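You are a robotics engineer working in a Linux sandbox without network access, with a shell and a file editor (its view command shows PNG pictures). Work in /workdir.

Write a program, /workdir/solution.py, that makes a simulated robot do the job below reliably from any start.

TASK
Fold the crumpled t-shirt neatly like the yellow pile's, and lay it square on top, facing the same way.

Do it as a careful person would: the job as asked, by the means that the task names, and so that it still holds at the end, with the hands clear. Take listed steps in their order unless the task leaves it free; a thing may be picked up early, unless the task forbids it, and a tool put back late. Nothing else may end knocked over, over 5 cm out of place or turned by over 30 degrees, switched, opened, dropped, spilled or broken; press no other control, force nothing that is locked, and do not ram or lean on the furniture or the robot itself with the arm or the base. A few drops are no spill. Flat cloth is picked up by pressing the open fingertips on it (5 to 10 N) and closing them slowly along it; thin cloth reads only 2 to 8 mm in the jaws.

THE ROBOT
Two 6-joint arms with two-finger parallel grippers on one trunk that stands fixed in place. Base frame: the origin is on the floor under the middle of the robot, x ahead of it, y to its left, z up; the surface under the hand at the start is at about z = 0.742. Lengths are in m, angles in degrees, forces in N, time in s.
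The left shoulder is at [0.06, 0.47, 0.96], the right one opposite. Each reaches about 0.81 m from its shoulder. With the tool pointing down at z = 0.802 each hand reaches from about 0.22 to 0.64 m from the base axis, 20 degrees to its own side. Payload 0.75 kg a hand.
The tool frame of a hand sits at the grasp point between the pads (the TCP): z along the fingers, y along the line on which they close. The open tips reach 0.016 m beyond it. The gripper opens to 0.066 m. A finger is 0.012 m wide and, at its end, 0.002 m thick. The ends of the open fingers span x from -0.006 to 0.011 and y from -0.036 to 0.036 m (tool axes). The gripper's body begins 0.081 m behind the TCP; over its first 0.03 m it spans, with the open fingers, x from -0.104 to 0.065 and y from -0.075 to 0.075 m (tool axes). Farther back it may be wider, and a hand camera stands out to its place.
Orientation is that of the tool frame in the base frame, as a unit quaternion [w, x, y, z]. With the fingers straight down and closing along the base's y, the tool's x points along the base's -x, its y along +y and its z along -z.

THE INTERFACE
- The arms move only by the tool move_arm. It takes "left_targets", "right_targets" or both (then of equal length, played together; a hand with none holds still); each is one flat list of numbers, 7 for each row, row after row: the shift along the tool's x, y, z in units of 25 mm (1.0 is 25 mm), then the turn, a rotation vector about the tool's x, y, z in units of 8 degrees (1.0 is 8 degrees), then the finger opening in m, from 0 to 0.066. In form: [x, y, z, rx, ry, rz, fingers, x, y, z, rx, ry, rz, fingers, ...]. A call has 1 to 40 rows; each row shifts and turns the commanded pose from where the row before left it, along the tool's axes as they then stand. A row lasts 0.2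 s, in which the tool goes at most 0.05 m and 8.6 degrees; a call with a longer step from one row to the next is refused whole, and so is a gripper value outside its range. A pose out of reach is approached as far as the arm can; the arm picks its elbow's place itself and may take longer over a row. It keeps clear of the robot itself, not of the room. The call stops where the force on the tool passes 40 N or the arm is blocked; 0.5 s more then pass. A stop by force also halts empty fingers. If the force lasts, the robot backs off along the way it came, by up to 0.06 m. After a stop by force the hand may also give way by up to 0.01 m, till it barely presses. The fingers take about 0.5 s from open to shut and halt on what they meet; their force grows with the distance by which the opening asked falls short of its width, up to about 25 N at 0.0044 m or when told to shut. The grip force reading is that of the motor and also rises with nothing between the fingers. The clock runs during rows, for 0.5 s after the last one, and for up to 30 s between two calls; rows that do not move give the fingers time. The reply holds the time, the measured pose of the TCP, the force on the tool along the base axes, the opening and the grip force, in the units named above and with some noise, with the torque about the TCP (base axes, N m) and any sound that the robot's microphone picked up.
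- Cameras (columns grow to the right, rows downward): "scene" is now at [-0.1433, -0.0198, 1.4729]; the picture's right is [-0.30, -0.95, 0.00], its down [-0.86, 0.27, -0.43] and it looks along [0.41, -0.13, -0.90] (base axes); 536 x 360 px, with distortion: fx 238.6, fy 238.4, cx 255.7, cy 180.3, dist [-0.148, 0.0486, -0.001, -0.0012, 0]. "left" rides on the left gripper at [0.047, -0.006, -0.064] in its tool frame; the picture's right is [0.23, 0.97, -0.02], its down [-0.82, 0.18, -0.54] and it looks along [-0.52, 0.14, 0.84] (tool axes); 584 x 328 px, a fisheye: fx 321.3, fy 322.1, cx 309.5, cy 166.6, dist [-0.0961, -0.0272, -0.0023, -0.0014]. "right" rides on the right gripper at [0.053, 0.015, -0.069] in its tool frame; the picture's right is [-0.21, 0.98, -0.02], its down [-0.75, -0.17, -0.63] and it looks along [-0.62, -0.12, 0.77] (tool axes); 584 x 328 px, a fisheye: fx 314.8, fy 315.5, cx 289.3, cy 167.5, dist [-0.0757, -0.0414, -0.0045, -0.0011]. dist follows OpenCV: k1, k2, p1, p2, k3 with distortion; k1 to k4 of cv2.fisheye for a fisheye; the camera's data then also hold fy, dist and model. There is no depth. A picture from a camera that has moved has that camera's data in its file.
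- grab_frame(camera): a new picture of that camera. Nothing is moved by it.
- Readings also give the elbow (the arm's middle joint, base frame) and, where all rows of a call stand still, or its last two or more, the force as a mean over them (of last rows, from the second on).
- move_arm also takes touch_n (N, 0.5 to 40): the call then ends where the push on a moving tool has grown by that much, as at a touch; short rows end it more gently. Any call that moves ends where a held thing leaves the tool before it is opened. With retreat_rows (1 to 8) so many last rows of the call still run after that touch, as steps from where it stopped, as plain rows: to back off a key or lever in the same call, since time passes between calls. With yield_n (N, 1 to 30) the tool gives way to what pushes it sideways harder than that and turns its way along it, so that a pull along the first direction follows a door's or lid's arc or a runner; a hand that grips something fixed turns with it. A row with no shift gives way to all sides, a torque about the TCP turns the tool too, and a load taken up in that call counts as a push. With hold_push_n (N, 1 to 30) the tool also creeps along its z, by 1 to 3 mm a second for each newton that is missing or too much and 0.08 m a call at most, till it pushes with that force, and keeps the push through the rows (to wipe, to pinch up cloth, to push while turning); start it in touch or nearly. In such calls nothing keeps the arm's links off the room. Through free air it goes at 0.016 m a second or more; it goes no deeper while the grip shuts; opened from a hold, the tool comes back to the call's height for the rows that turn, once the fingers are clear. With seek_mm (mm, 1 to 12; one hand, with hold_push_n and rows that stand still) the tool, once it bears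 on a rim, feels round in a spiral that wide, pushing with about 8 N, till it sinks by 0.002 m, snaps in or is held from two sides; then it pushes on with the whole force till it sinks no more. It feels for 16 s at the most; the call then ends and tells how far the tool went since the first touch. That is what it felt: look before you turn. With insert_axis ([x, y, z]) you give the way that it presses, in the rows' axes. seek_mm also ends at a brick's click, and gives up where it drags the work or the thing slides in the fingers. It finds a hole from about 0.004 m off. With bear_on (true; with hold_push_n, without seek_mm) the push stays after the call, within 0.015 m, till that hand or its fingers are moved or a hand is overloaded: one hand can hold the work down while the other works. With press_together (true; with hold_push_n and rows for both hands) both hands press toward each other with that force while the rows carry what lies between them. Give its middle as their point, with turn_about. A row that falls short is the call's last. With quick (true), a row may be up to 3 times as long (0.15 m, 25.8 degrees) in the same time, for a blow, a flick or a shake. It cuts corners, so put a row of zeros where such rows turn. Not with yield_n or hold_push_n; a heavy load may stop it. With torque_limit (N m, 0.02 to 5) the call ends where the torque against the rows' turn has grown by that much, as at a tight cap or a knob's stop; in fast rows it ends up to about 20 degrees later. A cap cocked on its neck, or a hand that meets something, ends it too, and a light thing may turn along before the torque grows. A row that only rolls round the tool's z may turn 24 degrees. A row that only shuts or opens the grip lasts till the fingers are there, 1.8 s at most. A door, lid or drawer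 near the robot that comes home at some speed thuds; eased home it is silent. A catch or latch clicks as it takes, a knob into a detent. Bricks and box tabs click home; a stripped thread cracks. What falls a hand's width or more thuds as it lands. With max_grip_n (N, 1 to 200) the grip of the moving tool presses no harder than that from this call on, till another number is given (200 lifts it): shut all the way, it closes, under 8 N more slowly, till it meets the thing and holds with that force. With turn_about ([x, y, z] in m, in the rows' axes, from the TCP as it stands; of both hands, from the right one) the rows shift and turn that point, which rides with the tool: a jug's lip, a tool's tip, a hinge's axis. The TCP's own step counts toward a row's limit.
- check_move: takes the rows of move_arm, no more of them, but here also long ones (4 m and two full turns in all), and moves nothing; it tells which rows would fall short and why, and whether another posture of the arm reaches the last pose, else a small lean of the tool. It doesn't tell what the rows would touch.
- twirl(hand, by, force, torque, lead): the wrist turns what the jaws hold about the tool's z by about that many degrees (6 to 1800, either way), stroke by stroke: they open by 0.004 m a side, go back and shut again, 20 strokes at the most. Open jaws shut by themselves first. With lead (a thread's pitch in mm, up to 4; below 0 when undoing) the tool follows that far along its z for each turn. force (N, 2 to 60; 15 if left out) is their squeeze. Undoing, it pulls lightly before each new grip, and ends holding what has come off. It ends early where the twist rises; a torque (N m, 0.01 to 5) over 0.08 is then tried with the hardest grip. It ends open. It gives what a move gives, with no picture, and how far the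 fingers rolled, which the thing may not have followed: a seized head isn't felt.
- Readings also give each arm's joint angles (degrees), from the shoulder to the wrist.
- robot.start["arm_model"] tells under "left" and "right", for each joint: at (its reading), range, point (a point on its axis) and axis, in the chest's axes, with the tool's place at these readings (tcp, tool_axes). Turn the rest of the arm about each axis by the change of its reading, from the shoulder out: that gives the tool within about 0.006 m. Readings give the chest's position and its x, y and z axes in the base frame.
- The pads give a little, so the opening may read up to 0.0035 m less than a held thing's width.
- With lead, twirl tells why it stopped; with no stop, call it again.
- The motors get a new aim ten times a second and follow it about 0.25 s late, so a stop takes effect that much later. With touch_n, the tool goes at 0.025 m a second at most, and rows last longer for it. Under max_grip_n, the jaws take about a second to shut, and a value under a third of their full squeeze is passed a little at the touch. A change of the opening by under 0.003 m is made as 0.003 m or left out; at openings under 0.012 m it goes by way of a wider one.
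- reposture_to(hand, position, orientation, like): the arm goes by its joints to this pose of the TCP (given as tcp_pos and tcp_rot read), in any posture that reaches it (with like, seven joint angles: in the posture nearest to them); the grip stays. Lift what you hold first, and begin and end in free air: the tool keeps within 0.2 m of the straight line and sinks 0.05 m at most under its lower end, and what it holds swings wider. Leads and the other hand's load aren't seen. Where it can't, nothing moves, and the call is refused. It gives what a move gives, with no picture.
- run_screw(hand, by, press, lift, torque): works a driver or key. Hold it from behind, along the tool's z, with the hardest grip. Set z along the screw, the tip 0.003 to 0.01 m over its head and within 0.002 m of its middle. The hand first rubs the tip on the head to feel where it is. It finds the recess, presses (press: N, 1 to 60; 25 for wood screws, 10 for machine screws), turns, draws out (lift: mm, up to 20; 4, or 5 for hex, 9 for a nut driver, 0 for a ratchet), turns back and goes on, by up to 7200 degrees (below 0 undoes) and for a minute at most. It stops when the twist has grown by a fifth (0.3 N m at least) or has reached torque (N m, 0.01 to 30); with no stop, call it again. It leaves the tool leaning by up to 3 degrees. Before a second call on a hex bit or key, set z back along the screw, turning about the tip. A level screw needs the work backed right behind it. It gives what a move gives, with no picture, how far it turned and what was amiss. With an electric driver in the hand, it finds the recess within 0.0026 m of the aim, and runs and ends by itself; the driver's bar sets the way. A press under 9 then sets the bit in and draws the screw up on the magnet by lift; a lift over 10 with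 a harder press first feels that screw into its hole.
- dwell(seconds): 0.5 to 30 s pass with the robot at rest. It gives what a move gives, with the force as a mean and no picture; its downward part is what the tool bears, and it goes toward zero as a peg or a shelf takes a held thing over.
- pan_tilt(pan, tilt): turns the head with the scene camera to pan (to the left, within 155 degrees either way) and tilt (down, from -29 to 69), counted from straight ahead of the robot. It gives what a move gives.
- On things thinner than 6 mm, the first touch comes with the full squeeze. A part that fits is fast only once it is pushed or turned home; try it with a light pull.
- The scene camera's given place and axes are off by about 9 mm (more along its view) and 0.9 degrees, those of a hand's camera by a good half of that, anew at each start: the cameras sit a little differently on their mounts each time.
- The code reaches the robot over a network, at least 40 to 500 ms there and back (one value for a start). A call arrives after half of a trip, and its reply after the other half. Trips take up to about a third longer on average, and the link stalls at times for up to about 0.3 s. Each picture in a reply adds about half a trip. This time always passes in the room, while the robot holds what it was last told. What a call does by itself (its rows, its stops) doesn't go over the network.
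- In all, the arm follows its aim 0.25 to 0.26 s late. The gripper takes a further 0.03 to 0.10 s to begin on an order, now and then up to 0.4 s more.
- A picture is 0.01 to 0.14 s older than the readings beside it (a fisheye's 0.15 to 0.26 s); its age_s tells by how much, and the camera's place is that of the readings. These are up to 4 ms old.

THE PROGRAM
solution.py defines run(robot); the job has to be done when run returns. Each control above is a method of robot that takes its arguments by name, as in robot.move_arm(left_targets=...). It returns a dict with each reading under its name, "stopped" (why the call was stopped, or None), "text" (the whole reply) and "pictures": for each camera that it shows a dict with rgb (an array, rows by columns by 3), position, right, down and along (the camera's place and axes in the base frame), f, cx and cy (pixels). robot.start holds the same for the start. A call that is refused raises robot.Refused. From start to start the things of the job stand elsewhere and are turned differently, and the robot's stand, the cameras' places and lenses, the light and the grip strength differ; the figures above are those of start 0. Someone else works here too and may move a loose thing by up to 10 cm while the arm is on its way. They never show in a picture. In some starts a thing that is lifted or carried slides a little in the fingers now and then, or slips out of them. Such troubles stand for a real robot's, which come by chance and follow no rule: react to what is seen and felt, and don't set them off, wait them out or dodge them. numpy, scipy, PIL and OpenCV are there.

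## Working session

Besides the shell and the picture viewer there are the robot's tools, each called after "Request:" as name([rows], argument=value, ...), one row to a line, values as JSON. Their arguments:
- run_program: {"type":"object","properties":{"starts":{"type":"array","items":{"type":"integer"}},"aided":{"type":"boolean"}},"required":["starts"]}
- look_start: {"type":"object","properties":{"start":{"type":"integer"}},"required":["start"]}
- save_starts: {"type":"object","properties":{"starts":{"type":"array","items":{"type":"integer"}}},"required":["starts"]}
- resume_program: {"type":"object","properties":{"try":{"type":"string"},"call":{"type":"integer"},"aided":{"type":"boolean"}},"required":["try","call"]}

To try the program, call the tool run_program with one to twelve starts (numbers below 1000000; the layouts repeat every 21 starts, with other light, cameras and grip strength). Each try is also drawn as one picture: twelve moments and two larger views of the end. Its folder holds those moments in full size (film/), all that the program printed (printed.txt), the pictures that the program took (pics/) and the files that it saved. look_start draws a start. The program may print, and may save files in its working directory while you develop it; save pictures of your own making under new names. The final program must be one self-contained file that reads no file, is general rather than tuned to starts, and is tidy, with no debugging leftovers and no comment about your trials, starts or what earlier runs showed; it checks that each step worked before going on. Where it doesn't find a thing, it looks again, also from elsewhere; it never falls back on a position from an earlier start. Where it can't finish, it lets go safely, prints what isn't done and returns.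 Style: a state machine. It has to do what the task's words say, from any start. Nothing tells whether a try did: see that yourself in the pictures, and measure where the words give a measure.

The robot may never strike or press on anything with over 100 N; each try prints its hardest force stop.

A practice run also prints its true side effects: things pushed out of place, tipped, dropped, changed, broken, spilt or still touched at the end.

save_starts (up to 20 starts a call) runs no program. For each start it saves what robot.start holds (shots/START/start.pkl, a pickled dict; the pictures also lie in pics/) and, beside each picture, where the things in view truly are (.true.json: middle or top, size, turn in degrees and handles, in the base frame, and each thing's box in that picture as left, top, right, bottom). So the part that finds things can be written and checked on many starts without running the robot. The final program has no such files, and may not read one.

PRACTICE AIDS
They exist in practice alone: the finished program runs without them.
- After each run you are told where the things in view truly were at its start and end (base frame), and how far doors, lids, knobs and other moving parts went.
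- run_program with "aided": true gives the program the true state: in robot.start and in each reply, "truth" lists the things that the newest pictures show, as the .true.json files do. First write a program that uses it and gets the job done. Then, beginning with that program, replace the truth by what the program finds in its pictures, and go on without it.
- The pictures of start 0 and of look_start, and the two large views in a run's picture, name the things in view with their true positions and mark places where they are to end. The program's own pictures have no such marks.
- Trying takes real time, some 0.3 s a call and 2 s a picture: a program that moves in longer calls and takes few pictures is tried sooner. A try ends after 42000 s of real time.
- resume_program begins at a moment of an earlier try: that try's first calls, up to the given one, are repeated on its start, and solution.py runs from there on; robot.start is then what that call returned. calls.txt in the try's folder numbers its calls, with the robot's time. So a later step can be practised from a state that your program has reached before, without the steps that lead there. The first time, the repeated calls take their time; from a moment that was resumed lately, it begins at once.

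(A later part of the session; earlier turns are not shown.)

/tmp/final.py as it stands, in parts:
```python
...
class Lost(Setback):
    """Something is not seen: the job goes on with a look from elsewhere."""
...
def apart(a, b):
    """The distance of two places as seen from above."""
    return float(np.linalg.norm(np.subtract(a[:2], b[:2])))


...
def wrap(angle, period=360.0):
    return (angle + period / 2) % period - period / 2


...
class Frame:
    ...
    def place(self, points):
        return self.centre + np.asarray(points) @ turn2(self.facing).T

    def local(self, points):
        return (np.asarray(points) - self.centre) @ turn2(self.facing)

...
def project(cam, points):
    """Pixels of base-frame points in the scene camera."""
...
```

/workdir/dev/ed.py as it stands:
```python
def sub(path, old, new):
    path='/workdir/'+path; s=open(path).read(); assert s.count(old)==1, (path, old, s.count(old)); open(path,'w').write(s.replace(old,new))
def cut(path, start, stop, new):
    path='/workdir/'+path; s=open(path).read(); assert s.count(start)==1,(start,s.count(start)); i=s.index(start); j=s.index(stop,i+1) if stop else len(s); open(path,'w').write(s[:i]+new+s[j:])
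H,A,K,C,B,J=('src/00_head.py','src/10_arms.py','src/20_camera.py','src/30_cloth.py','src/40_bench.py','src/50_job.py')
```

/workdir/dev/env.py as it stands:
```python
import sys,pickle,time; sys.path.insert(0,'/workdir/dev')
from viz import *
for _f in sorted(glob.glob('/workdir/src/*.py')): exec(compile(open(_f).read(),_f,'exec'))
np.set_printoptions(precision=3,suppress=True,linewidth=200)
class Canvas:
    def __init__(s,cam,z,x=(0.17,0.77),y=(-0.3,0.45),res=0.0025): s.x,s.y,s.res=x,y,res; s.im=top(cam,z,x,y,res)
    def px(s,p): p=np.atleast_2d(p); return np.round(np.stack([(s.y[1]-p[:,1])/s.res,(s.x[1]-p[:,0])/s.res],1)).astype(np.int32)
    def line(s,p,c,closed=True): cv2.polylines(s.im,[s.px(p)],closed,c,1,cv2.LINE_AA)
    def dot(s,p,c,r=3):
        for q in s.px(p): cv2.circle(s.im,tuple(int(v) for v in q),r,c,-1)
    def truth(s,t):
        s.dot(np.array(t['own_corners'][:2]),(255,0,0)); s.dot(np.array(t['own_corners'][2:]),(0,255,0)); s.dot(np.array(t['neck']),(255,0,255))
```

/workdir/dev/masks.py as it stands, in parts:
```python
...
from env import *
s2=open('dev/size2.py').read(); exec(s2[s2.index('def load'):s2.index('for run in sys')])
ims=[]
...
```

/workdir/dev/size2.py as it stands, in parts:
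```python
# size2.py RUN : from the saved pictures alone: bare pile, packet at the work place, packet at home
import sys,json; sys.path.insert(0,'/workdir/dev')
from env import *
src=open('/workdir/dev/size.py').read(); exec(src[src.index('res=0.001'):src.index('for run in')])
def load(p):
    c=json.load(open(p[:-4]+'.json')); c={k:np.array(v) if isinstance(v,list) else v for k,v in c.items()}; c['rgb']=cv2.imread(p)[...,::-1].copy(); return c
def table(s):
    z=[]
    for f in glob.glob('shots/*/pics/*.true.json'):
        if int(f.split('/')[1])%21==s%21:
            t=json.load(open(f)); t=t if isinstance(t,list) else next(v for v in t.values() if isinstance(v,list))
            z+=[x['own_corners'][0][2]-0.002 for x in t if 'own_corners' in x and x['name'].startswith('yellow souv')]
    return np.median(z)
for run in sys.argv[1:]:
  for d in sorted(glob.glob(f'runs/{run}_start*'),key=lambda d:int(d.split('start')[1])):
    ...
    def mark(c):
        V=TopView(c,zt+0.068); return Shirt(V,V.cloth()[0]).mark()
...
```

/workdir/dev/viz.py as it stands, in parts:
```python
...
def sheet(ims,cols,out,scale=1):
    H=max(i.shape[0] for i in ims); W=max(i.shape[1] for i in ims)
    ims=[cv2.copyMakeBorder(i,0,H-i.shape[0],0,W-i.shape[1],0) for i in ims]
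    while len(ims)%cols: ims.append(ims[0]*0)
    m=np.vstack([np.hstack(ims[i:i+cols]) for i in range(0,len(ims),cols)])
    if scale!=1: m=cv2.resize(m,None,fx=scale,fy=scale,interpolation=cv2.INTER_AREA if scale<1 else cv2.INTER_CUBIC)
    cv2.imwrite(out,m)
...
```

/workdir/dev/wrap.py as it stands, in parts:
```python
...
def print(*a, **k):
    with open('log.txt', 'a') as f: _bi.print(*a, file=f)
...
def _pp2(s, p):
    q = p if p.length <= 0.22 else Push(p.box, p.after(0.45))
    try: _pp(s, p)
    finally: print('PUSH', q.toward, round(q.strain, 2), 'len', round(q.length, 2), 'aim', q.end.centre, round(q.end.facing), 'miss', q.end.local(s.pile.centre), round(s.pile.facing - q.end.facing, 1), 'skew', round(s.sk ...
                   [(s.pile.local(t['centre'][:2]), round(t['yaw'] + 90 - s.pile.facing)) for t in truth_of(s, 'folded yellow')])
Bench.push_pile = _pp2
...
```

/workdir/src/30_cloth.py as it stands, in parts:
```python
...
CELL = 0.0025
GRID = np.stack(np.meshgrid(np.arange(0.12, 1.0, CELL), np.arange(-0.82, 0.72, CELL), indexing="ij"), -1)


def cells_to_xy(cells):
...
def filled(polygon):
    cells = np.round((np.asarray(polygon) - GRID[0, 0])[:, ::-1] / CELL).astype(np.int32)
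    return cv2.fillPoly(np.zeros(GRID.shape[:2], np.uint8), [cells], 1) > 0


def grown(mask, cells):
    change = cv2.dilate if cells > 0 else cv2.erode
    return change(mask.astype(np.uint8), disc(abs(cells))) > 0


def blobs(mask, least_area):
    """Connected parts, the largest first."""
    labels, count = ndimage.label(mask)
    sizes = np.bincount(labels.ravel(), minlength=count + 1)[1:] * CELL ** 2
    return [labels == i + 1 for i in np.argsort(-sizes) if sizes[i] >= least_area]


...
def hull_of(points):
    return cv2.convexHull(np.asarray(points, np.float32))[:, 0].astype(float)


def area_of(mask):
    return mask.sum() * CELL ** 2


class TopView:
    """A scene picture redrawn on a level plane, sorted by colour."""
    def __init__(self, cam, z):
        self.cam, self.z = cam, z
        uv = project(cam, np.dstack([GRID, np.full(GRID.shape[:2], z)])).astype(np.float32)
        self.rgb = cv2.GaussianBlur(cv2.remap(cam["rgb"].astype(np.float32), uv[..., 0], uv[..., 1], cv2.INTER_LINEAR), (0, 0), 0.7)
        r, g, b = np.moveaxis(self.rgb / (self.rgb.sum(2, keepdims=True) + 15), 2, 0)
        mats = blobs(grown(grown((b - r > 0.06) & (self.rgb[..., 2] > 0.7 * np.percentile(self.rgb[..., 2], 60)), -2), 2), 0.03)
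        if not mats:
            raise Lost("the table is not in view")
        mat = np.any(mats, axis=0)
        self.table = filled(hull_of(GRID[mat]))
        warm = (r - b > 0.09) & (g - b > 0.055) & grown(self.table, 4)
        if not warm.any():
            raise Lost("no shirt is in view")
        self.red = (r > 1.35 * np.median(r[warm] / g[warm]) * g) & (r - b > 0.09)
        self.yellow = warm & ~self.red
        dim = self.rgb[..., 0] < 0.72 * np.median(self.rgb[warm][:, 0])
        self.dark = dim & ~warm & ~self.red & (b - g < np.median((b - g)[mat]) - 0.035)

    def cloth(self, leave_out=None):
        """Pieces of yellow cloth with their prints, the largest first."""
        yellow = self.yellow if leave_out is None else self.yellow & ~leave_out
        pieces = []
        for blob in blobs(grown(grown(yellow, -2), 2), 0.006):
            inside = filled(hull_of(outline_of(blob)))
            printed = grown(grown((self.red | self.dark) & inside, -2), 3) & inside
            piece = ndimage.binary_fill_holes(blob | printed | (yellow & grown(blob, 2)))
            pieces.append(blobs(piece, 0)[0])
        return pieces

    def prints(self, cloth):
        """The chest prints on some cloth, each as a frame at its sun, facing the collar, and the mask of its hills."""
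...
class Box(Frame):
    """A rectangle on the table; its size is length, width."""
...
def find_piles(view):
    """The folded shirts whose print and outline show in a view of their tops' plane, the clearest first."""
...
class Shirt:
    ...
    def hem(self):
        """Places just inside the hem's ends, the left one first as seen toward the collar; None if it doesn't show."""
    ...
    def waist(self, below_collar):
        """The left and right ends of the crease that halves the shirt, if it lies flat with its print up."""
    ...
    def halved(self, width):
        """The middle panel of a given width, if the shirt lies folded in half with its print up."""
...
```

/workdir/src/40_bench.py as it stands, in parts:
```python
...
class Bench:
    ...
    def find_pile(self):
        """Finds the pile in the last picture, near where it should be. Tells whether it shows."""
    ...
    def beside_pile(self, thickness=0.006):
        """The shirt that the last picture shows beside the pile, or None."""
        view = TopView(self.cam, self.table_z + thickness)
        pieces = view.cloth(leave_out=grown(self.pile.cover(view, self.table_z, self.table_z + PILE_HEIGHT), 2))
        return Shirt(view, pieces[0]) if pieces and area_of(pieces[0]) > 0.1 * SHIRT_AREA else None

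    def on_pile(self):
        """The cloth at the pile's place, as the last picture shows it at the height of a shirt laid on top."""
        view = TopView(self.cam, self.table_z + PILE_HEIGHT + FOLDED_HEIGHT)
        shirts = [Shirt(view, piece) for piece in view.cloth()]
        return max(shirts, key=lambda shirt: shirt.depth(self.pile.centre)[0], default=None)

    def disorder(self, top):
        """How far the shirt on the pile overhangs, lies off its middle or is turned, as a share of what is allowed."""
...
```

Request:
save_starts(starts=[5040,5041,5042,5043,5044,5045,5046,5047,5048,5049,5050,5051,5052,5053,5054,5055,5056,5057,5058,5059])

```text
shots/5040: start.pkl, pics/000_scene.true.json, pics/000_right.true.json, pics/000_left.true.json
shots/5041: start.pkl, pics/000_scene.true.json, pics/000_right.true.json, pics/000_left.true.json
shots/5042: start.pkl, pics/000_scene.true.json, pics/000_right.true.json, pics/000_left.true.json
shots/5043: start.pkl, pics/000_scene.true.json, pics/000_right.true.json, pics/000_left.true.json
shots/5044: start.pkl, pics/000_scene.true.json, pics/000_right.true.json, pics/000_left.true.json
shots/5045: start.pkl, pics/000_scene.true.json, pics/000_right.true.json, pics/000_left.true.json
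shots/5046: start.pkl, pics/000_scene.true.json, pics/000_right.true.json, pics/000_left.true.json
shots/5047: start.pkl, pics/000_scene.true.json, pics/000_right.true.json, pics/000_left.true.json
shots/5048: start.pkl, pics/000_scene.true.json, pics/000_right.true.json, pics/000_left.true.json
shots/5049: start.pkl, pics/000_scene.true.json, pics/000_right.true.json, pics/000_left.true.json
shots/5050: start.pkl, pics/000_scene.true.json, pics/000_right.true.json, pics/000_left.true.json
shots/5051: start.pkl, pics/000_scene.true.json, pics/000_right.true.json, pics/000_left.true.json
shots/5052: start.pkl, pics/000_scene.true.json, pics/000_right.true.json, pics/000_left.true.json
shots/5053: start.pkl, pics/000_scene.true.json, pics/000_right.true.json, pics/000_left.true.json
shots/5054: start.pkl, pics/000_scene.true.json, pics/000_right.true.json, pics/000_left.true.json
shots/5055: start.pkl, pics/000_scene.true.json, pics/000_right.true.json, pics/000_left.true.json
shots/5056: start.pkl, pics/000_scene.true.json, pics/000_right.true.json, pics/000_left.true.json
shots/5057: start.pkl, pics/000_scene.true.json, pics/000_right.true.json, pics/000_left.true.json
shots/5058: start.pkl, pics/000_scene.true.json, pics/000_right.true.json, pics/000_left.true.json
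shots/5059: start.pkl, pics/000_scene.true.json, pics/000_right.true.json, pics/000_left.true.json
```

Request:
save_starts(starts=[5060,5061,5062,5063,5064,5065,5066,5067,5068,5069,5070,5071,5072,5073,5074,5075,5076,5077,5078,5079])

```text
shots/5060: start.pkl, pics/000_scene.true.json, pics/000_right.true.json, pics/000_left.true.json
shots/5061: start.pkl, pics/000_scene.true.json, pics/000_right.true.json, pics/000_left.true.json
shots/5062: start.pkl, pics/000_scene.true.json, pics/000_right.true.json, pics/000_left.true.json
shots/5063: start.pkl, pics/000_scene.true.json, pics/000_right.true.json, pics/000_left.true.json
shots/5064: start.pkl, pics/000_scene.true.json, pics/000_right.true.json, pics/000_left.true.json
shots/5065: start.pkl, pics/000_scene.true.json, pics/000_right.true.json, pics/000_left.true.json
shots/5066: start.pkl, pics/000_scene.true.json, pics/000_right.true.json, pics/000_left.true.json
shots/5067: start.pkl, pics/000_scene.true.json, pics/000_right.true.json, pics/000_left.true.json
shots/5068: start.pkl, pics/000_scene.true.json, pics/000_right.true.json, pics/000_left.true.json
shots/5069: start.pkl, pics/000_scene.true.json, pics/000_right.true.json, pics/000_left.true.json
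shots/5070: start.pkl, pics/000_scene.true.json, pics/000_right.true.json, pics/000_left.true.json
shots/5071: start.pkl, pics/000_scene.true.json, pics/000_right.true.json, pics/000_left.true.json
shots/5072: start.pkl, pics/000_scene.true.json, pics/000_right.true.json, pics/000_left.true.json
shots/5073: start.pkl, pics/000_scene.true.json, pics/000_right.true.json, pics/000_left.true.json
shots/5074: start.pkl, pics/000_scene.true.json, pics/000_right.true.json, pics/000_left.true.json
shots/5075: start.pkl, pics/000_scene.true.json, pics/000_right.true.json, pics/000_left.true.json
shots/5076: start.pkl, pics/000_scene.true.json, pics/000_right.true.json, pics/000_left.true.json
shots/5077: start.pkl, pics/000_scene.true.json, pics/000_right.true.json, pics/000_left.true.json
shots/5078: start.pkl, pics/000_scene.true.json, pics/000_right.true.json, pics/000_left.true.json
shots/5079: start.pkl, pics/000_scene.true.json, pics/000_right.true.json, pics/000_left.true.json
```

Request:
save_starts(starts=[5080,5081,5082,5083,5084,5085,5086,5087,5088,5089,5090,5091,5092,5093,5094,5095,5096,5097,5098,5099])

```text
shots/5080: start.pkl, pics/000_scene.true.json, pics/000_right.true.json, pics/000_left.true.json
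shots/5081: start.pkl, pics/000_scene.true.json, pics/000_right.true.json, pics/000_left.true.json
shots/5082: start.pkl, pics/000_scene.true.json, pics/000_right.true.json, pics/000_left.true.json
shots/5083: start.pkl, pics/000_scene.true.json, pics/000_right.true.json, pics/000_left.true.json
shots/5084: start.pkl, pics/000_scene.true.json, pics/000_right.true.json, pics/000_left.true.json
shots/5085: start.pkl, pics/000_scene.true.json, pics/000_right.true.json, pics/000_left.true.json
shots/5086: start.pkl, pics/000_scene.true.json, pics/000_right.true.json, pics/000_left.true.json
shots/5087: start.pkl, pics/000_scene.true.json, pics/000_right.true.json, pics/000_left.true.json
shots/5088: start.pkl, pics/000_scene.true.json, pics/000_right.true.json, pics/000_left.true.json
shots/5089: start.pkl, pics/000_scene.true.json, pics/000_right.true.json, pics/000_left.true.json
shots/5090: start.pkl, pics/000_scene.true.json, pics/000_right.true.json, pics/000_left.true.json
shots/5091: start.pkl, pics/000_scene.true.json, pics/000_right.true.json, pics/000_left.true.json
shots/5092: start.pkl, pics/000_scene.true.json, pics/000_right.true.json, pics/000_left.true.json
shots/5093: start.pkl, pics/000_scene.true.json, pics/000_right.true.json, pics/000_left.true.json
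shots/5094: start.pkl, pics/000_scene.true.json, pics/000_right.true.json, pics/000_left.true.json
shots/5095: start.pkl, pics/000_scene.true.json, pics/000_right.true.json, pics/000_left.true.json
shots/5096: start.pkl, pics/000_scene.true.json, pics/000_right.true.json, pics/000_left.true.json
shots/5097: start.pkl, pics/000_scene.true.json, pics/000_right.true.json, pics/000_left.true.json
shots/5098: start.pkl, pics/000_scene.true.json, pics/000_right.true.json, pics/000_left.true.json
shots/5099: start.pkl, pics/000_scene.true.json, pics/000_right.true.json, pics/000_left.true.json
```

Request:
save_starts(starts=[5100,5101,5102,5103,5104,5105,5106,5107,5108,5109,5110,5111,5112,5113,5114,5115,5116,5117,5118,5119])

```text
shots/5100: start.pkl, pics/000_scene.true.json, pics/000_right.true.json, pics/000_left.true.json
shots/5101: start.pkl, pics/000_scene.true.json, pics/000_right.true.json, pics/000_left.true.json
shots/5102: start.pkl, pics/000_scene.true.json, pics/000_right.true.json, pics/000_left.true.json
shots/5103: start.pkl, pics/000_scene.true.json, pics/000_right.true.json, pics/000_left.true.json
shots/5104: start.pkl, pics/000_scene.true.json, pics/000_right.true.json, pics/000_left.true.json
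shots/5105: start.pkl, pics/000_scene.true.json, pics/000_right.true.json, pics/000_left.true.json
shots/5106: start.pkl, pics/000_scene.true.json, pics/000_right.true.json, pics/000_left.true.json
shots/5107: start.pkl, pics/000_scene.true.json, pics/000_right.true.json, pics/000_left.true.json
shots/5108: start.pkl, pics/000_scene.true.json, pics/000_right.true.json, pics/000_left.true.json
shots/5109: start.pkl, pics/000_scene.true.json, pics/000_right.true.json, pics/000_left.true.json
shots/5110: start.pkl, pics/000_scene.true.json, pics/000_right.true.json, pics/000_left.true.json
shots/5111: start.pkl, pics/000_scene.true.json, pics/000_right.true.json, pics/000_left.true.json
shots/5112: start.pkl, pics/000_scene.true.json, pics/000_right.true.json, pics/000_left.true.json
shots/5113: start.pkl, pics/000_scene.true.json, pics/000_right.true.json, pics/000_left.true.json
shots/5114: start.pkl, pics/000_scene.true.json, pics/000_right.true.json, pics/000_left.true.json
shots/5115: start.pkl, pics/000_scene.true.json, pics/000_right.true.json, pics/000_left.true.json
shots/5116: start.pkl, pics/000_scene.true.json, pics/000_right.true.json, pics/000_left.true.json
shots/5117: start.pkl, pics/000_scene.true.json, pics/000_right.true.json, pics/000_left.true.json
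shots/5118: start.pkl, pics/000_scene.true.json, pics/000_right.true.json, pics/000_left.true.json
shots/5119: start.pkl, pics/000_scene.true.json, pics/000_right.true.json, pics/000_left.true.json
```

Request:
save_starts(starts=[5120,5121,5122,5123,5124,5125,5126,5127,5128,5129,5130,5131,5132,5133,5134,5135,5136,5137,5138,5139])

```text
shots/5120: start.pkl, pics/000_scene.true.json, pics/000_right.true.json, pics/000_left.true.json
shots/5121: start.pkl, pics/000_scene.true.json, pics/000_right.true.json, pics/000_left.true.json
shots/5122: start.pkl, pics/000_scene.true.json, pics/000_right.true.json, pics/000_left.true.json
shots/5123: start.pkl, pics/000_scene.true.json, pics/000_right.true.json, pics/000_left.true.json
shots/5124: start.pkl, pics/000_scene.true.json, pics/000_right.true.json, pics/000_left.true.json
shots/5125: start.pkl, pics/000_scene.true.json, pics/000_right.true.json, pics/000_left.true.json
shots/5126: start.pkl, pics/000_scene.true.json, pics/000_right.true.json, pics/000_left.true.json
shots/5127: start.pkl, pics/000_scene.true.json, pics/000_right.true.json, pics/000_left.true.json
shots/5128: start.pkl, pics/000_scene.true.json, pics/000_right.true.json, pics/000_left.true.json
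shots/5129: start.pkl, pics/000_scene.true.json, pics/000_right.true.json, pics/000_left.true.json
shots/5130: start.pkl, pics/000_scene.true.json, pics/000_right.true.json, pics/000_left.true.json
shots/5131: start.pkl, pics/000_scene.true.json, pics/000_right.true.json, pics/000_left.true.json
shots/5132: start.pkl, pics/000_scene.true.json, pics/000_right.true.json, pics/000_left.true.json
shots/5133: start.pkl, pics/000_scene.true.json, pics/000_right.true.json, pics/000_left.true.json
shots/5134: start.pkl, pics/000_scene.true.json, pics/000_right.true.json, pics/000_left.true.json
shots/5135: start.pkl, pics/000_scene.true.json, pics/000_right.true.json, pics/000_left.true.json
shots/5136: start.pkl, pics/000_scene.true.json, pics/000_right.true.json, pics/000_left.true.json
shots/5137: start.pkl, pics/000_scene.true.json, pics/000_right.true.json, pics/000_left.true.json
shots/5138: start.pkl, pics/000_scene.true.json, pics/000_right.true.json, pics/000_left.true.json
shots/5139: start.pkl, pics/000_scene.true.json, pics/000_right.true.json, pics/000_left.true.json
```

Request:
save_starts(starts=[5140,5141,5142,5143,5144,5145,5146,5147,5148,5149,5150,5151,5152,5153,5154,5155,5156,5157,5158,5159])

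```text
shots/5140: start.pkl, pics/000_scene.true.json, pics/000_right.true.json, pics/000_left.true.json
shots/5141: start.pkl, pics/000_scene.true.json, pics/000_right.true.json, pics/000_left.true.json
shots/5142: start.pkl, pics/000_scene.true.json, pics/000_right.true.json, pics/000_left.true.json
shots/5143: start.pkl, pics/000_scene.true.json, pics/000_right.true.json, pics/000_left.true.json
shots/5144: start.pkl, pics/000_scene.true.json, pics/000_right.true.json, pics/000_left.true.json
shots/5145: start.pkl, pics/000_scene.true.json, pics/000_right.true.json, pics/000_left.true.json
shots/5146: start.pkl, pics/000_scene.true.json, pics/000_right.true.json, pics/000_left.true.json
shots/5147: start.pkl, pics/000_scene.true.json, pics/000_right.true.json, pics/000_left.true.json
shots/5148: start.pkl, pics/000_scene.true.json, pics/000_right.true.json, pics/000_left.true.json
shots/5149: start.pkl, pics/000_scene.true.json, pics/000_right.true.json, pics/000_left.true.json
shots/5150: start.pkl, pics/000_scene.true.json, pics/000_right.true.json, pics/000_left.true.json
shots/5151: start.pkl, pics/000_scene.true.json, pics/000_right.true.json, pics/000_left.true.json
shots/5152: start.pkl, pics/000_scene.true.json, pics/000_right.true.json, pics/000_left.true.json
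shots/5153: start.pkl, pics/000_scene.true.json, pics/000_right.true.json, pics/000_left.true.json
shots/5154: start.pkl, pics/000_scene.true.json, pics/000_right.true.json, pics/000_left.true.json
shots/5155: start.pkl, pics/000_scene.true.json, pics/000_right.true.json, pics/000_left.true.json
shots/5156: start.pkl, pics/000_scene.true.json, pics/000_right.true.json, pics/000_left.true.json
shots/5157: start.pkl, pics/000_scene.true.json, pics/000_right.true.json, pics/000_left.true.json
shots/5158: start.pkl, pics/000_scene.true.json, pics/000_right.true.json, pics/000_left.true.json
shots/5159: start.pkl, pics/000_scene.true.json, pics/000_right.true.json, pics/000_left.true.json
```

Request:
save_starts(starts=[5160,5161,5162,5163,5164,5165,5166,5167,5168,5169,5170,5171,5172,5173,5174,5175,5176,5177,421,440])

```text
shots/5160: start.pkl, pics/000_scene.true.json, pics/000_right.true.json, pics/000_left.true.json
shots/5161: start.pkl, pics/000_scene.true.json, pics/000_right.true.json, pics/000_left.true.json
shots/5162: start.pkl, pics/000_scene.true.json, pics/000_right.true.json, pics/000_left.true.json
shots/5163: start.pkl, pics/000_scene.true.json, pics/000_right.true.json, pics/000_left.true.json
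shots/5164: start.pkl, pics/000_scene.true.json, pics/000_right.true.json, pics/000_left.true.json
shots/5165: start.pkl, pics/000_scene.true.json, pics/000_right.true.json, pics/000_left.true.json
shots/5166: start.pkl, pics/000_scene.true.json, pics/000_right.true.json, pics/000_left.true.json
shots/5167: start.pkl, pics/000_scene.true.json, pics/000_right.true.json, pics/000_left.true.json
shots/5168: start.pkl, pics/000_scene.true.json, pics/000_right.true.json, pics/000_left.true.json
shots/5169: start.pkl, pics/000_scene.true.json, pics/000_right.true.json, pics/000_left.true.json
shots/5170: start.pkl, pics/000_scene.true.json, pics/000_right.true.json, pics/000_left.true.json
shots/5171: start.pkl, pics/000_scene.true.json, pics/000_right.true.json, pics/000_left.true.json
shots/5172: start.pkl, pics/000_scene.true.json, pics/000_right.true.json, pics/000_left.true.json
shots/5173: start.pkl, pics/000_scene.true.json, pics/000_right.true.json, pics/000_left.true.json
shots/5174: start.pkl, pics/000_scene.true.json, pics/000_right.true.json, pics/000_left.true.json
shots/5175: start.pkl, pics/000_scene.true.json, pics/000_right.true.json, pics/000_left.true.json
shots/5176: start.pkl, pics/000_scene.true.json, pics/000_right.true.json, pics/000_left.true.json
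shots/5177: start.pkl, pics/000_scene.true.json, pics/000_right.true.json, pics/000_left.true.json
shots/421: start.pkl, pics/000_scene.true.json, pics/000_right.true.json, pics/000_left.true.json
shots/440: start.pkl, pics/000_scene.true.json, pics/000_right.true.json, pics/000_left.true.json
```

```bash
cd /workdir; cat > dev/shots.py <<'E'
import sys,json; sys.path.insert(0,'/workdir/dev')
from env import *
s2=open('dev/size2.py').read(); exec(s2[s2.index('def load'):s2.index('for run in sys')])
if os.path.exists('dev/layouts.pkl'): LAY=pickle.load(open('dev/layouts.pkl','rb'))
else:
    LAY={}
    for f in glob.glob('shots/*/pics/*.true.json'):
        k=int(f.split('/')[1])%21; L=LAY.setdefault(k,{})
        for t in json.load(open(f))['things']:
            if t['name'].startswith('folded yellow') and ('pile' not in L or t['centre'][2]>L['pile']['centre'][2]): L['pile']=t
            if t['name'].startswith('yellow souv'): L['heap']=t; L['zt']=t['own_corners'][0][2]-0.002
    pickle.dump(LAY,open('dev/layouts.pkl','wb'))
SHOTS=sorted(int(d) for d in os.listdir('shots'))
def shot(s): return load(f'shots/{s}/pics/000_scene.png')
E
cat > dev/cols.py <<'E'
from shots import *
rows=[]
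for s in SHOTS:
    c=shot(s); L=LAY[s%21]; z=L['zt']+0.04
    uv=project(c,np.dstack([GRID,np.full(GRID.shape[:2],z)])).astype(np.float32)
    rgb=cv2.GaussianBlur(cv2.remap(c['rgb'].astype(np.float32),uv[...,0],uv[...,1],cv2.INTER_LINEAR),(0,0),0.7)
    mid=(abs(GRID[...,0]-0.46)<0.2)&(abs(GRID[...,1]+0.1)<0.4); P=rgb[mid]
    w=np.log((P[:,0]+8)/(P[:,2]+8)); Y=np.median(P[w>np.percentile(w,95)],0)
    Q=P[(w<np.percentile(w,40))]; M=np.median(Q,0)
    st=np.median(rgb[(GRID[...,0]<0.16)&(abs(GRID[...,1])<0.2)],0)
    rows.append((s,*M,*Y,*st,np.linalg.norm(np.diff(rgb,axis=1),axis=2)[mid[:,1:]].max()/np.linalg.norm(Y-M)))
R=np.array(rows); np.save('dev/cols.npy',R)
def show(n,v): o=np.argsort(v); print(n.ljust(12),np.percentile(v,[0,2,50,98,100]),R[o[:3],0].astype(int),R[o[-3:],0].astype(int))
M,Y,S=R[:,1:4],R[:,4:7],R[:,7:10]
ch=lambda X:X/(X.sum(1,keepdims=True)+15)
show('M sum',M.sum(1)); show('Y sum',Y.sum(1)); show('Y/M',Y.sum(1)/M.sum(1)); show('S/M blue',S[:,2]/M[:,2])
for n,X in (('M',M),('Y',Y),('S',S)):
    r,g,b=ch(X).T; show(n+' r-b',r-b); show(n+' g-b',g-b); show(n+' r/g',r/g)
show('S-M r-b',(ch(S)-ch(M))@[1,0,-1]); show('Y-M r-b',(ch(Y)-ch(M))@[1,0,-1]); show('sharp',R[:,10])
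E
python3 dev/cols.py
```

```text
M sum        [194.377 236.544 313.288 454.15  762.38 ] [5034 5055 5022] [5040 5068 5150]
Y sum        [190.696 221.694 304.5   465.751 751.047] [5055 5034 5026] [5068 5137 5150]
Y/M          [0.656 0.748 0.975 1.274 1.405] [5089   53 5026] [5053 5027 5050]
S/M blue     [0.    0.269 0.347 0.445 1.   ] [5051 5167 5146] [  22 5157 5150]
M r-b        [-0.254 -0.233 -0.154 -0.087 -0.001] [5140 5087 5071] [5109  440 5150]
M g-b        [-0.203 -0.177 -0.087 -0.032 -0.   ] [5140 5015 5175] [5068  421 5150]
M r/g        [0.525 0.646 0.801 0.925 0.999] [5087 5149   22] [ 440 5082 5150]
Y r-b        [0.013 0.208 0.294 0.404 0.44 ] [5150   22    4] [ 440 5162  421]
Y g-b        [0.013 0.132 0.194 0.279 0.315] [5150 5042   22] [5031 5081 5162]
Y r/g        [1.    1.124 1.28  1.457 1.652] [5150 5166 5011] [115 421 440]
S r-b        [-0.128 -0.095 -0.036  0.02   0.063] [5166   22 5140] [ 33 440 421]
S g-b        [-0.075 -0.069 -0.028  0.006  0.03 ] [   4 5110 5140] [5109   33  421]
S r/g        [nan nan nan nan nan] [5166   22   53] [  32  440 5051]
S-M r-b      [0.001 0.078 0.119 0.17  0.194] [5150 5042   42] [5175 5071 5051]
Y-M r-b      [0.013 0.363 0.453 0.551 0.599] [5150 5042 5153] [5076 5081 5175]
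sharp        [0.263 0.352 0.516 0.987 8.183] [5081  115 5129] [5048 5025 5150]/workdir/dev/cols.py:18: RuntimeWarning: invalid value encountered in divide
  r,g,b=ch(X).T; show(n+' r-b',r-b); show(n+' g-b',g-b); show(n+' r/g',r/g)
```

```bash
cd /workdir && python3 - <<'E'
import sys; sys.path.insert(0,'dev')
from shots import *
R=np.load('dev/cols.npy'); o=np.argsort(-R[:,1:4].sum(1)); print(R[o[:8],:7].round())
ims=[]
for s in (5150,5068,5040,5137,5034,5055,5081,5042,5026,5050,5089,5157):
    im=cv2.imread(f'shots/{s}/pics/000_scene.png'); lab(im,str(s)); ims.append(im)
for n in('left','right'):
    im=cv2.resize(cv2.imread(f'shots/5150/pics/000_{n}.png'),(536,360)); lab(im,'5150 '+n); ims.append(im)
sheet(ims,3,'m1.png')
E
```

```text
[[5150.  254.  254.  254.  254.  254.  244.]
 [5068.  133.  172.  186.  220.  166.   92.]
 [5040.  128.  150.  189.  228.  163.   75.]
 [5137.  119.  155.  192.  232.  184.   80.]
 [  23.  119.  139.  205.  172.  127.   54.]
 [5057.  115.  139.  191.  193.  133.   63.]
 [5165.  115.  150.  178.  170.  127.   65.]
 [5032.  109.  132.  196.  203.  162.   66.]]
```

View /workdir/m1.png

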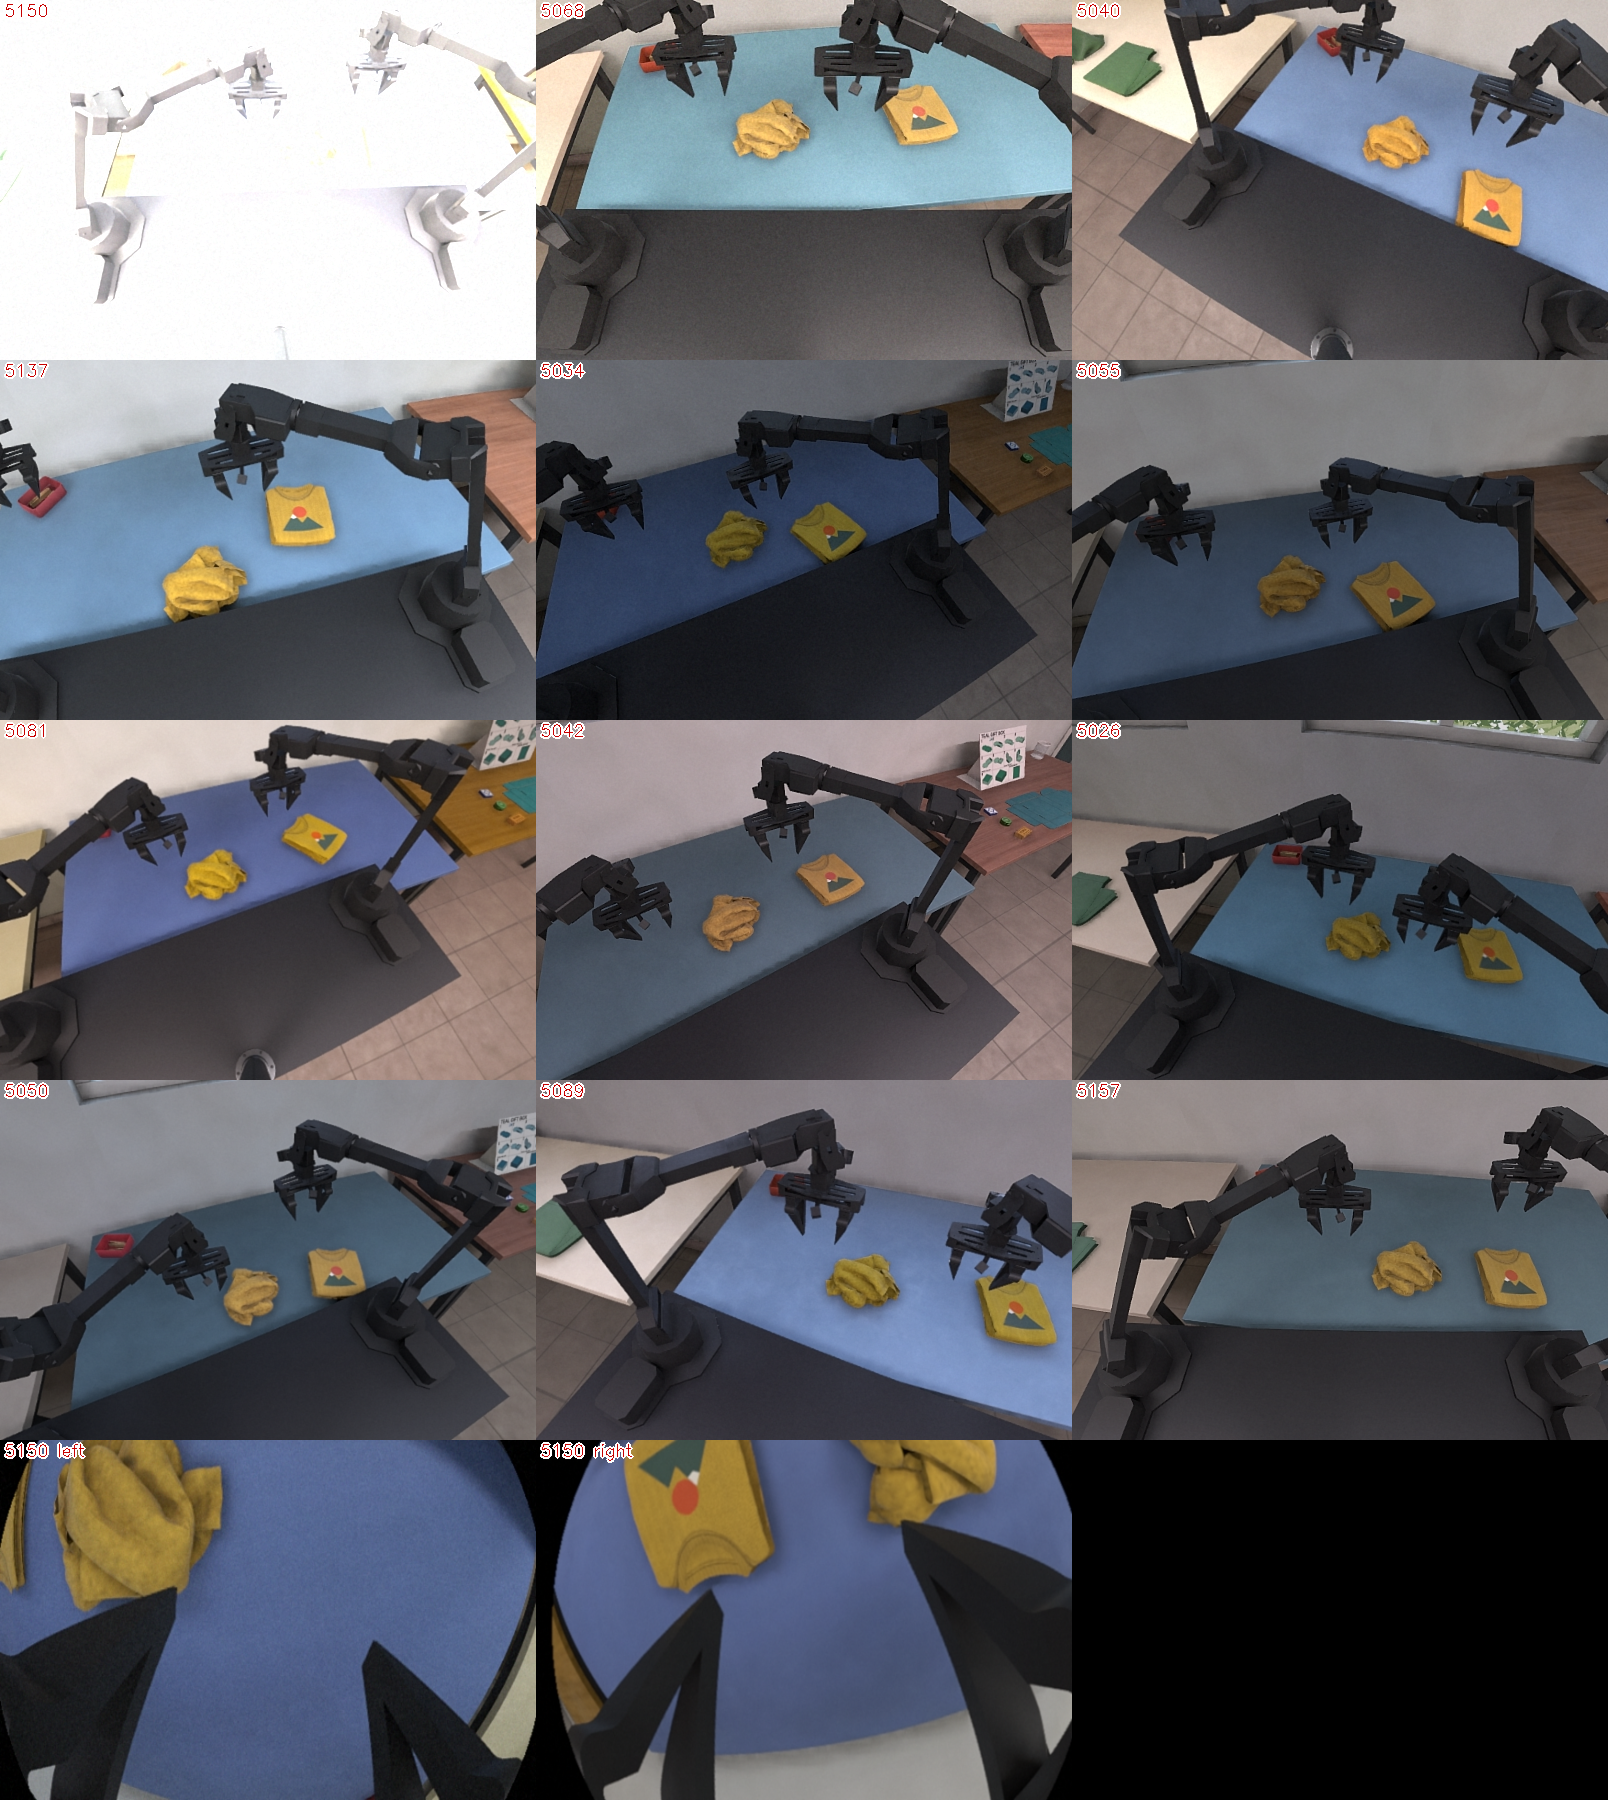

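```bash
cd /workdir && cat > dev/pfit.py <<'E'
# pile fit on every saved start whose pile isn't hidden, and on the first bare look of runs
from shots import *
import multiprocessing as mp
_ls=least_squares; FITS=[]
def ls(*a,**k): f=_ls(*a,**k); FITS.append(np.minimum(np.abs(f.fun),0.01).mean()); return f
find_piles.__globals__['least_squares']=ls
def one(a):
    s,p=a; c=load(p); L=LAY[s%21]; FITS.clear(); t=L['pile']; T=Box(t['centre'][:2],t['yaw']+90,(0.229,0.189))
    try: V=TopView(c,L['zt']+0.04)
    except Lost as e: return [s,-1]+[np.nan]*9
    reg=filled(Box(T.centre,T.facing,(0.25,0.22)).corners)&(np.linalg.norm(GRID-T.place([-0.055,0]),axis=2)>0.08)&(GRID[...,0]>0.28)
    hidden=(V.rgb.sum(2)[reg]<0.5*np.median(V.rgb.sum(2)[reg])).mean()>0.015 or np.median(V.rgb[reg][:,0])<60
    P=find_piles(V); pieces=V.cloth(); pr=V.prints(np.any(pieces,axis=0)) if pieces else []
    ha=area_of(pr[0][1])*1e4 if pr else np.nan; sa=area_of(V.red&filled(T.corners))*1e4
    if not P: return [s,hidden,min(FITS,default=np.nan)*1e3,np.nan,np.nan,np.nan,np.nan,ha,sa,area_of(V.table),0]
    P=P[0]; return [s,hidden,min(FITS)*1e3,*(T.local(P.centre)*1e3),wrap(P.facing-T.facing),P.size[1]*1e3,ha,sa,area_of(V.table),1]
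seen={}
for d in sorted(glob.glob('runs/0[45]*_start*')):
    if os.path.exists(d+'/pics/016_scene.png'): seen[int(d.split('start')[1])]=d+'/pics/016_scene.png'
for name,jobs in (('shots',[(s,f'shots/{s}/pics/000_scene.png') for s in SHOTS]),('runs',sorted(seen.items()))):
    with mp.Pool(2) as p: R=np.array(p.map(one,jobs),float)
    print(name,len(R),'lost',R[R[:,1]<0,0],'hidden',(R[:,1]==1).sum()); R=R[R[:,1]==0]
    print('not found',R[R[:,10]==0][:,[0,2,7,8]].tolist())
    for i,n in enumerate(('misfit','du','dv','turn','width','hills','sun','table')):
        v=R[:,i+2]; o=np.argsort(np.nan_to_num(v,nan=np.nanmedian(v))); print(' ',n.ljust(7),np.nanpercentile(v,[0,5,50,95,100]),'mean %.2f sd %.2f'%(np.nanmean(v),np.nanstd(v)),R[o[:2],0].astype(int),R[o[-3:],0].astype(int))
E
time python3 dev/pfit.py
python3 - <<'E'
import sys; sys.path.insert(0,'dev')
from ed import *
cut(C,"        r, g, b = np.moveaxis(self.rgb","    def cloth(self",'''        light = self.rgb.sum(2)
        r, g, b = np.moveaxis(self.rgb, 2, 0) / (light + 15)
        tint = np.dstack([r - b, g - b])
        bare = MID_TABLE & (tint[..., 0] <= np.median(tint[MID_TABLE, 0]))
        tint -= np.median(tint[bare], 0)
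        mat = (np.linalg.norm(tint, axis=2) < 0.05) & (light > 0.55 * np.median(light[bare]))
        mats = blobs(grown(grown(mat, -2), 2), 0.01)
        if not mats:
            raise Lost("the table is not in view")
        self.table = filled(hull_of(GRID[np.any(mats, axis=0)]))
        plain = (tint > [0.27, 0.12]).all(2) & self.table
        if area_of(plain) < 0.01:
            raise Lost("no shirt is in view")
        # From 0 for the table's colour to 1 for the cloth's, whatever the light.
        redness, greenness = np.moveaxis(tint / np.median(tint[plain], 0), 2, 0)
        warm = (redness > 0.54) & (greenness > 0.5) & grown(self.table, 4)
        self.red = (redness > 0.54) & (r > 1.35 * np.median(r[plain] / g[plain]) * g)
        self.yellow = warm & ~self.red
        self.dark = (self.rgb[..., 0] < 0.72 * np.median(self.rgb[plain, 0])) & (greenness > 0.12) & ~warm & ~self.red

''')
sub(C,'indexing="ij"), -1)\n','indexing="ij"), -1)\nMID_TABLE = (np.abs(GRID - (0.52, -0.1)) < (0.25, 0.45)).all(2)\n')
E
python3 dev/pfit.py
```

```text
shots 223 lost [5150.] hidden 42
not found []
  misfit  [0.867 1.156 1.534 2.207 2.742] mean 1.58 sd 0.34 [   4 5149] [5122 5081  440]
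  du      [-33.765 -20.052   2.536  23.409  38.467] mean 2.04 sd 13.07 [5168 5004] [5033 5069 5136]
  dv      [-63.621 -14.939   6.14   24.559  45.819] mean 5.20 sd 13.69 [62 14] [5171 5144 5063]
  turn    [-2.658 -1.372 -0.093  0.979  1.735] mean -0.13 sd 0.72 [5092 5055] [5126   23 5021]
  width   [178.095 182.272 188.586 194.463 200.798] mean 188.50 sd 3.91 [5177 5134] [5097   62   21]
  hills   [16.812 23.678 28.875 33.212 35.875] mean 28.70 sd 3.21 [440 115] [5120 5044 5051]
  sun     [ 7.563  8.744 10.375 12.062 12.625] mean 10.39 sd 0.97 [ 107 5029] [  62 5059   21]
  table   [0.558 0.742 0.867 0.977 1.054] mean 0.87 sd 0.07 [ 440 5123] [  21 5161 5047]
runs 36 lost [] hidden 0
not found [[421.0, 3.0015240917321395, 15.875000000000002, 11.250000000000002]]
  misfit  [0.916 1.21  1.525 2.457 3.002] mean 1.64 sd 0.41 [214 436] [429 440 421]
  du      [-29.44  -13.707  -3.018  14.708  27.43 ] mean -1.55 sd 10.39 [431 213] [438   2 224]
  dv      [-10.674  -8.669   1.787  23.118  39.541] mean 4.92 sd 10.97 [ 44 217] [ 19  11 422]
  turn    [-1.508 -1.213 -0.038  0.838  1.79 ] mean -0.05 sd 0.68 [429   1] [1262  435   23]
  width   [181.651 183.623 188.175 191.666 194.316] mean 188.23 sd 2.75 [440 431] [224 217 429]
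  hills   [15.875 21.094 28.719 31.734 33.562] mean 27.85 sd 3.67 [421 440] [  9 220 439]
  sun     [ 9.     9.266 10.75  11.734 11.938] mean 10.61 sd 0.79 [1262  224] [222 218 223]
  table   [0.566 0.803 0.965 1.028 1.079] mean 0.95 sd 0.10 [440 429] [  1 218 217]
shots 223 lost [5150.] hidden 42
not found []
  misfit  [1.007 1.317 1.681 2.266 2.516] mean 1.72 sd 0.29 [   4 5002] [5122  103   20]
  du      [-33.157 -19.41    2.904  23.938  39.695] mean 2.45 sd 13.10 [5168 5004] [5033 5069 5136]
  dv      [-65.241 -14.966   5.862  24.683  45.733] mean 5.03 sd 13.75 [62 14] [5171 5144 5063]
  turn    [-2.39  -1.438 -0.147  0.889  1.984] mean -0.19 sd 0.74 [5092 5051] [5158   23 5021]
  width   [180.994 183.303 189.36  195.712 200.118] mean 189.43 sd 3.77 [5004 5177] [  62 5044   21]
  hills   [21.25  23.312 27.219 30.066 32.875] mean 27.04 sd 2.13 [5060 5134] [5121 5059   21]
  sun     [ 7.5    8.684 10.375 11.944 12.5  ] mean 10.37 sd 0.97 [ 107 5029] [  62 5059   21]
  table   [0.665 0.753 0.871 0.976 1.036] mean 0.86 sd 0.07 [5071 5102] [5161   21 5047]
runs 36 lost [] hidden 0
not found []
  misfit  [1.065 1.25  1.625 2.349 2.425] mean 1.71 sd 0.30 [214 223] [1262   19  439]
  du      [-29.396 -13.138  -2.577  14.705  27.293] mean -1.28 sd 10.17 [431 213] [438   2 224]
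  dv      [-11.072  -8.494   2.266  23.027  39.466] mean 5.09 sd 10.96 [ 44 217] [ 19  11 422]
  turn    [-1.662 -1.162 -0.049  1.024  1.672] mean -0.08 sd 0.70 [429 220] [ 422 1262   23]
  width   [183.47  185.341 189.142 192.496 193.261] mean 189.13 sd 2.38 [431 213] [429   2 438]
  hills   [21.875 23.797 27.219 29.797 30.188] mean 26.99 sd 1.90 [1262  422] [217 223 220]
  sun     [ 9.     9.203 10.781 11.719 11.938] mean 10.60 sd 0.78 [1262  224] [222 218 223]
  table   [0.7   0.789 0.955 1.026 1.07 ] mean 0.94 sd 0.08 [439 220] [  1 429 217]
real	0m26.495s
user	0m44.664s
sys	0m5.327s
```

```bash
cd /workdir && python3 - <<'E'
import sys; sys.path.insert(0,'dev')
from ed import *
sub(C,"& (greenness > 0.12) & ~warm & ~self.red","& (redness < 0.6) & (greenness > 0.12)")
E
python3 dev/pfit.py | grep -E "shots|runs|found|misfit|width|hills"
cat > dev/cmp.py <<'E'
# cmp.py OLD RUN.. : perception of an old source against the present one, on logged looks
from shots import *
import multiprocessing as mp
O={}
for f in sorted(glob.glob(f'old/{sys.argv[1]}/*.py')): exec(open(f).read(),O)
N=globals(); N=find_piles.__globals__
_ls=least_squares; FITS=[]
def ls(*a,**k): f=_ls(*a,**k); FITS.append((np.minimum(np.abs(f.fun),0.01).mean()*1e3,f.x)); return f
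N['least_squares']=ls
def see(G,e):
    b=G['Bench'].__new__(G['Bench']); b.cam,b.table_z,b.pile,b.load=e['cam'],e['zt'],G['Box'](*e['pile']),None; r={}
    sh=b.beside_pile(0.013 if e['memo']['halved'] else 0.006)
    if sh is None:
        t=b.on_pile(); m=t.mark(); r['mark']=m and np.r_[m.centre*1e3,m.facing]; r['dis']=np.r_[b.disorder(t)]; return r
    r['area']=np.r_[sh.area*1e4]; h=sh.hem(); r['hem']=h and np.ravel(h)*1e3; w=sh.waist(0.218); r['waist']=None if w is None else w.ravel()*1e3
    p=sh.halved(0.186); r['halved']=p and np.r_[p.centre*1e3,p.facing,p.size[0]*1e3]; r['sun']=sh.sun and np.r_[sh.sun.centre*1e3,sh.sun.facing]
    FITS.clear(); old=b.pile; r['pile']=np.r_[b.pile.centre*1e3,b.pile.facing,b.pile.size[1]*1e3] if b.find_pile() else None
    r['other']=[(round(m,2),round(x[3],2)) for m,x in FITS if apart(x,b.pile.centre)>0.1]; return r
def one(d):
    return [(d[5:],i,see(O,e),see(N,e)) for i,e in enumerate(pickle.load(open(d+'/ev.pkl','rb'))) if e['kind']=='pic' and e['pile'] is not None and 'push' not in e['who']]
with mp.Pool(2) as p: R=sum(p.map(one,[d for r in sys.argv[2:] for d in sorted(glob.glob(f'runs/{r}_start*'))]),[])
for k in ('area','hem','waist','halved','sun','pile','mark','dis'):
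    D=np.array([n[k]-o[k] for _,_,o,n in R if o.get(k) is not None and n.get(k) is not None])
    print(k,len(D),'mean',np.nanmean(D,0),'sd',np.nanstd(D,0),'differ',[(d,i,o.get(k) is not None) for d,i,o,n in R if (o.get(k) is None)!=(n.get(k) is None)])
print(sorted((float(m),float(s),d,i) for d,i,o,n in R for m,s in n.get('other',[]))[:6])
E
time python3 dev/cmp.py v058 055 057
```

```text
shots 223 lost [5150.] hidden 42
not found []
  misfit  [0.9   1.17  1.492 2.098 2.286] mean 1.53 sd 0.27 [   4 5002] [ 103   19 5122]
  width   [181.471 184.005 189.917 196.024 200.604] mean 189.94 sd 3.70 [5004 5177] [5044   62   21]
  hills   [24.562 26.184 29.688 32.253 34.812] mean 29.44 sd 1.93 [5060 5177] [5121 5059   21]
runs 36 lost [] hidden 0
not found []
  misfit  [0.952 1.18  1.498 2.012 2.213] mean 1.53 sd 0.26 [214 431] [1262   19  439]
  width   [183.556 186.675 189.843 192.987 193.58 ] mean 189.68 sd 2.30 [431 213] [215   2 438]
  hills   [25.375 26.406 29.344 31.531 32.375] mean 29.31 sd 1.60 [1262  422] [223 217 220]
area 153 mean [7.148] sd [9.84] differ []
hem 59 mean [0.369 0.054 0.224 0.062] sd [1.105 1.196 1.4   1.261] differ []
waist 30 mean [ 1.258  0.315  0.572 -0.794] sd [2.417 1.166 1.549 1.383] differ []
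halved 47 mean [ 0.04  -0.1    0.005  1.459] sd [0.107 0.27  0.063 1.606] differ []
sun 82 mean [-0.012  0.017  0.067] sd [0.071 0.157 0.374] differ []
pile 153 mean [ 0.155 -0.051 -0.012  1.132] sd [0.544 0.405 0.361 1.053] differ []
mark 68 mean [-0.013 -0.006  0.037] sd [0.206 0.147 0.209] differ []
dis 68 mean [0.016] sd [0.035] differ []
[(0.82, -0.05, '057_start1', 3), (0.98, 0.05, '057_start0', 17), (1.83, 0.91, '055_start1', 29), (2.43, 0.93, '055_start23', 13), (2.45, 0.94, '057_start11', 5), (2.46, 0.91, '055_start21', 5)]
real	0m58.739s
user	1m40.116s
sys	0m12.654s
```

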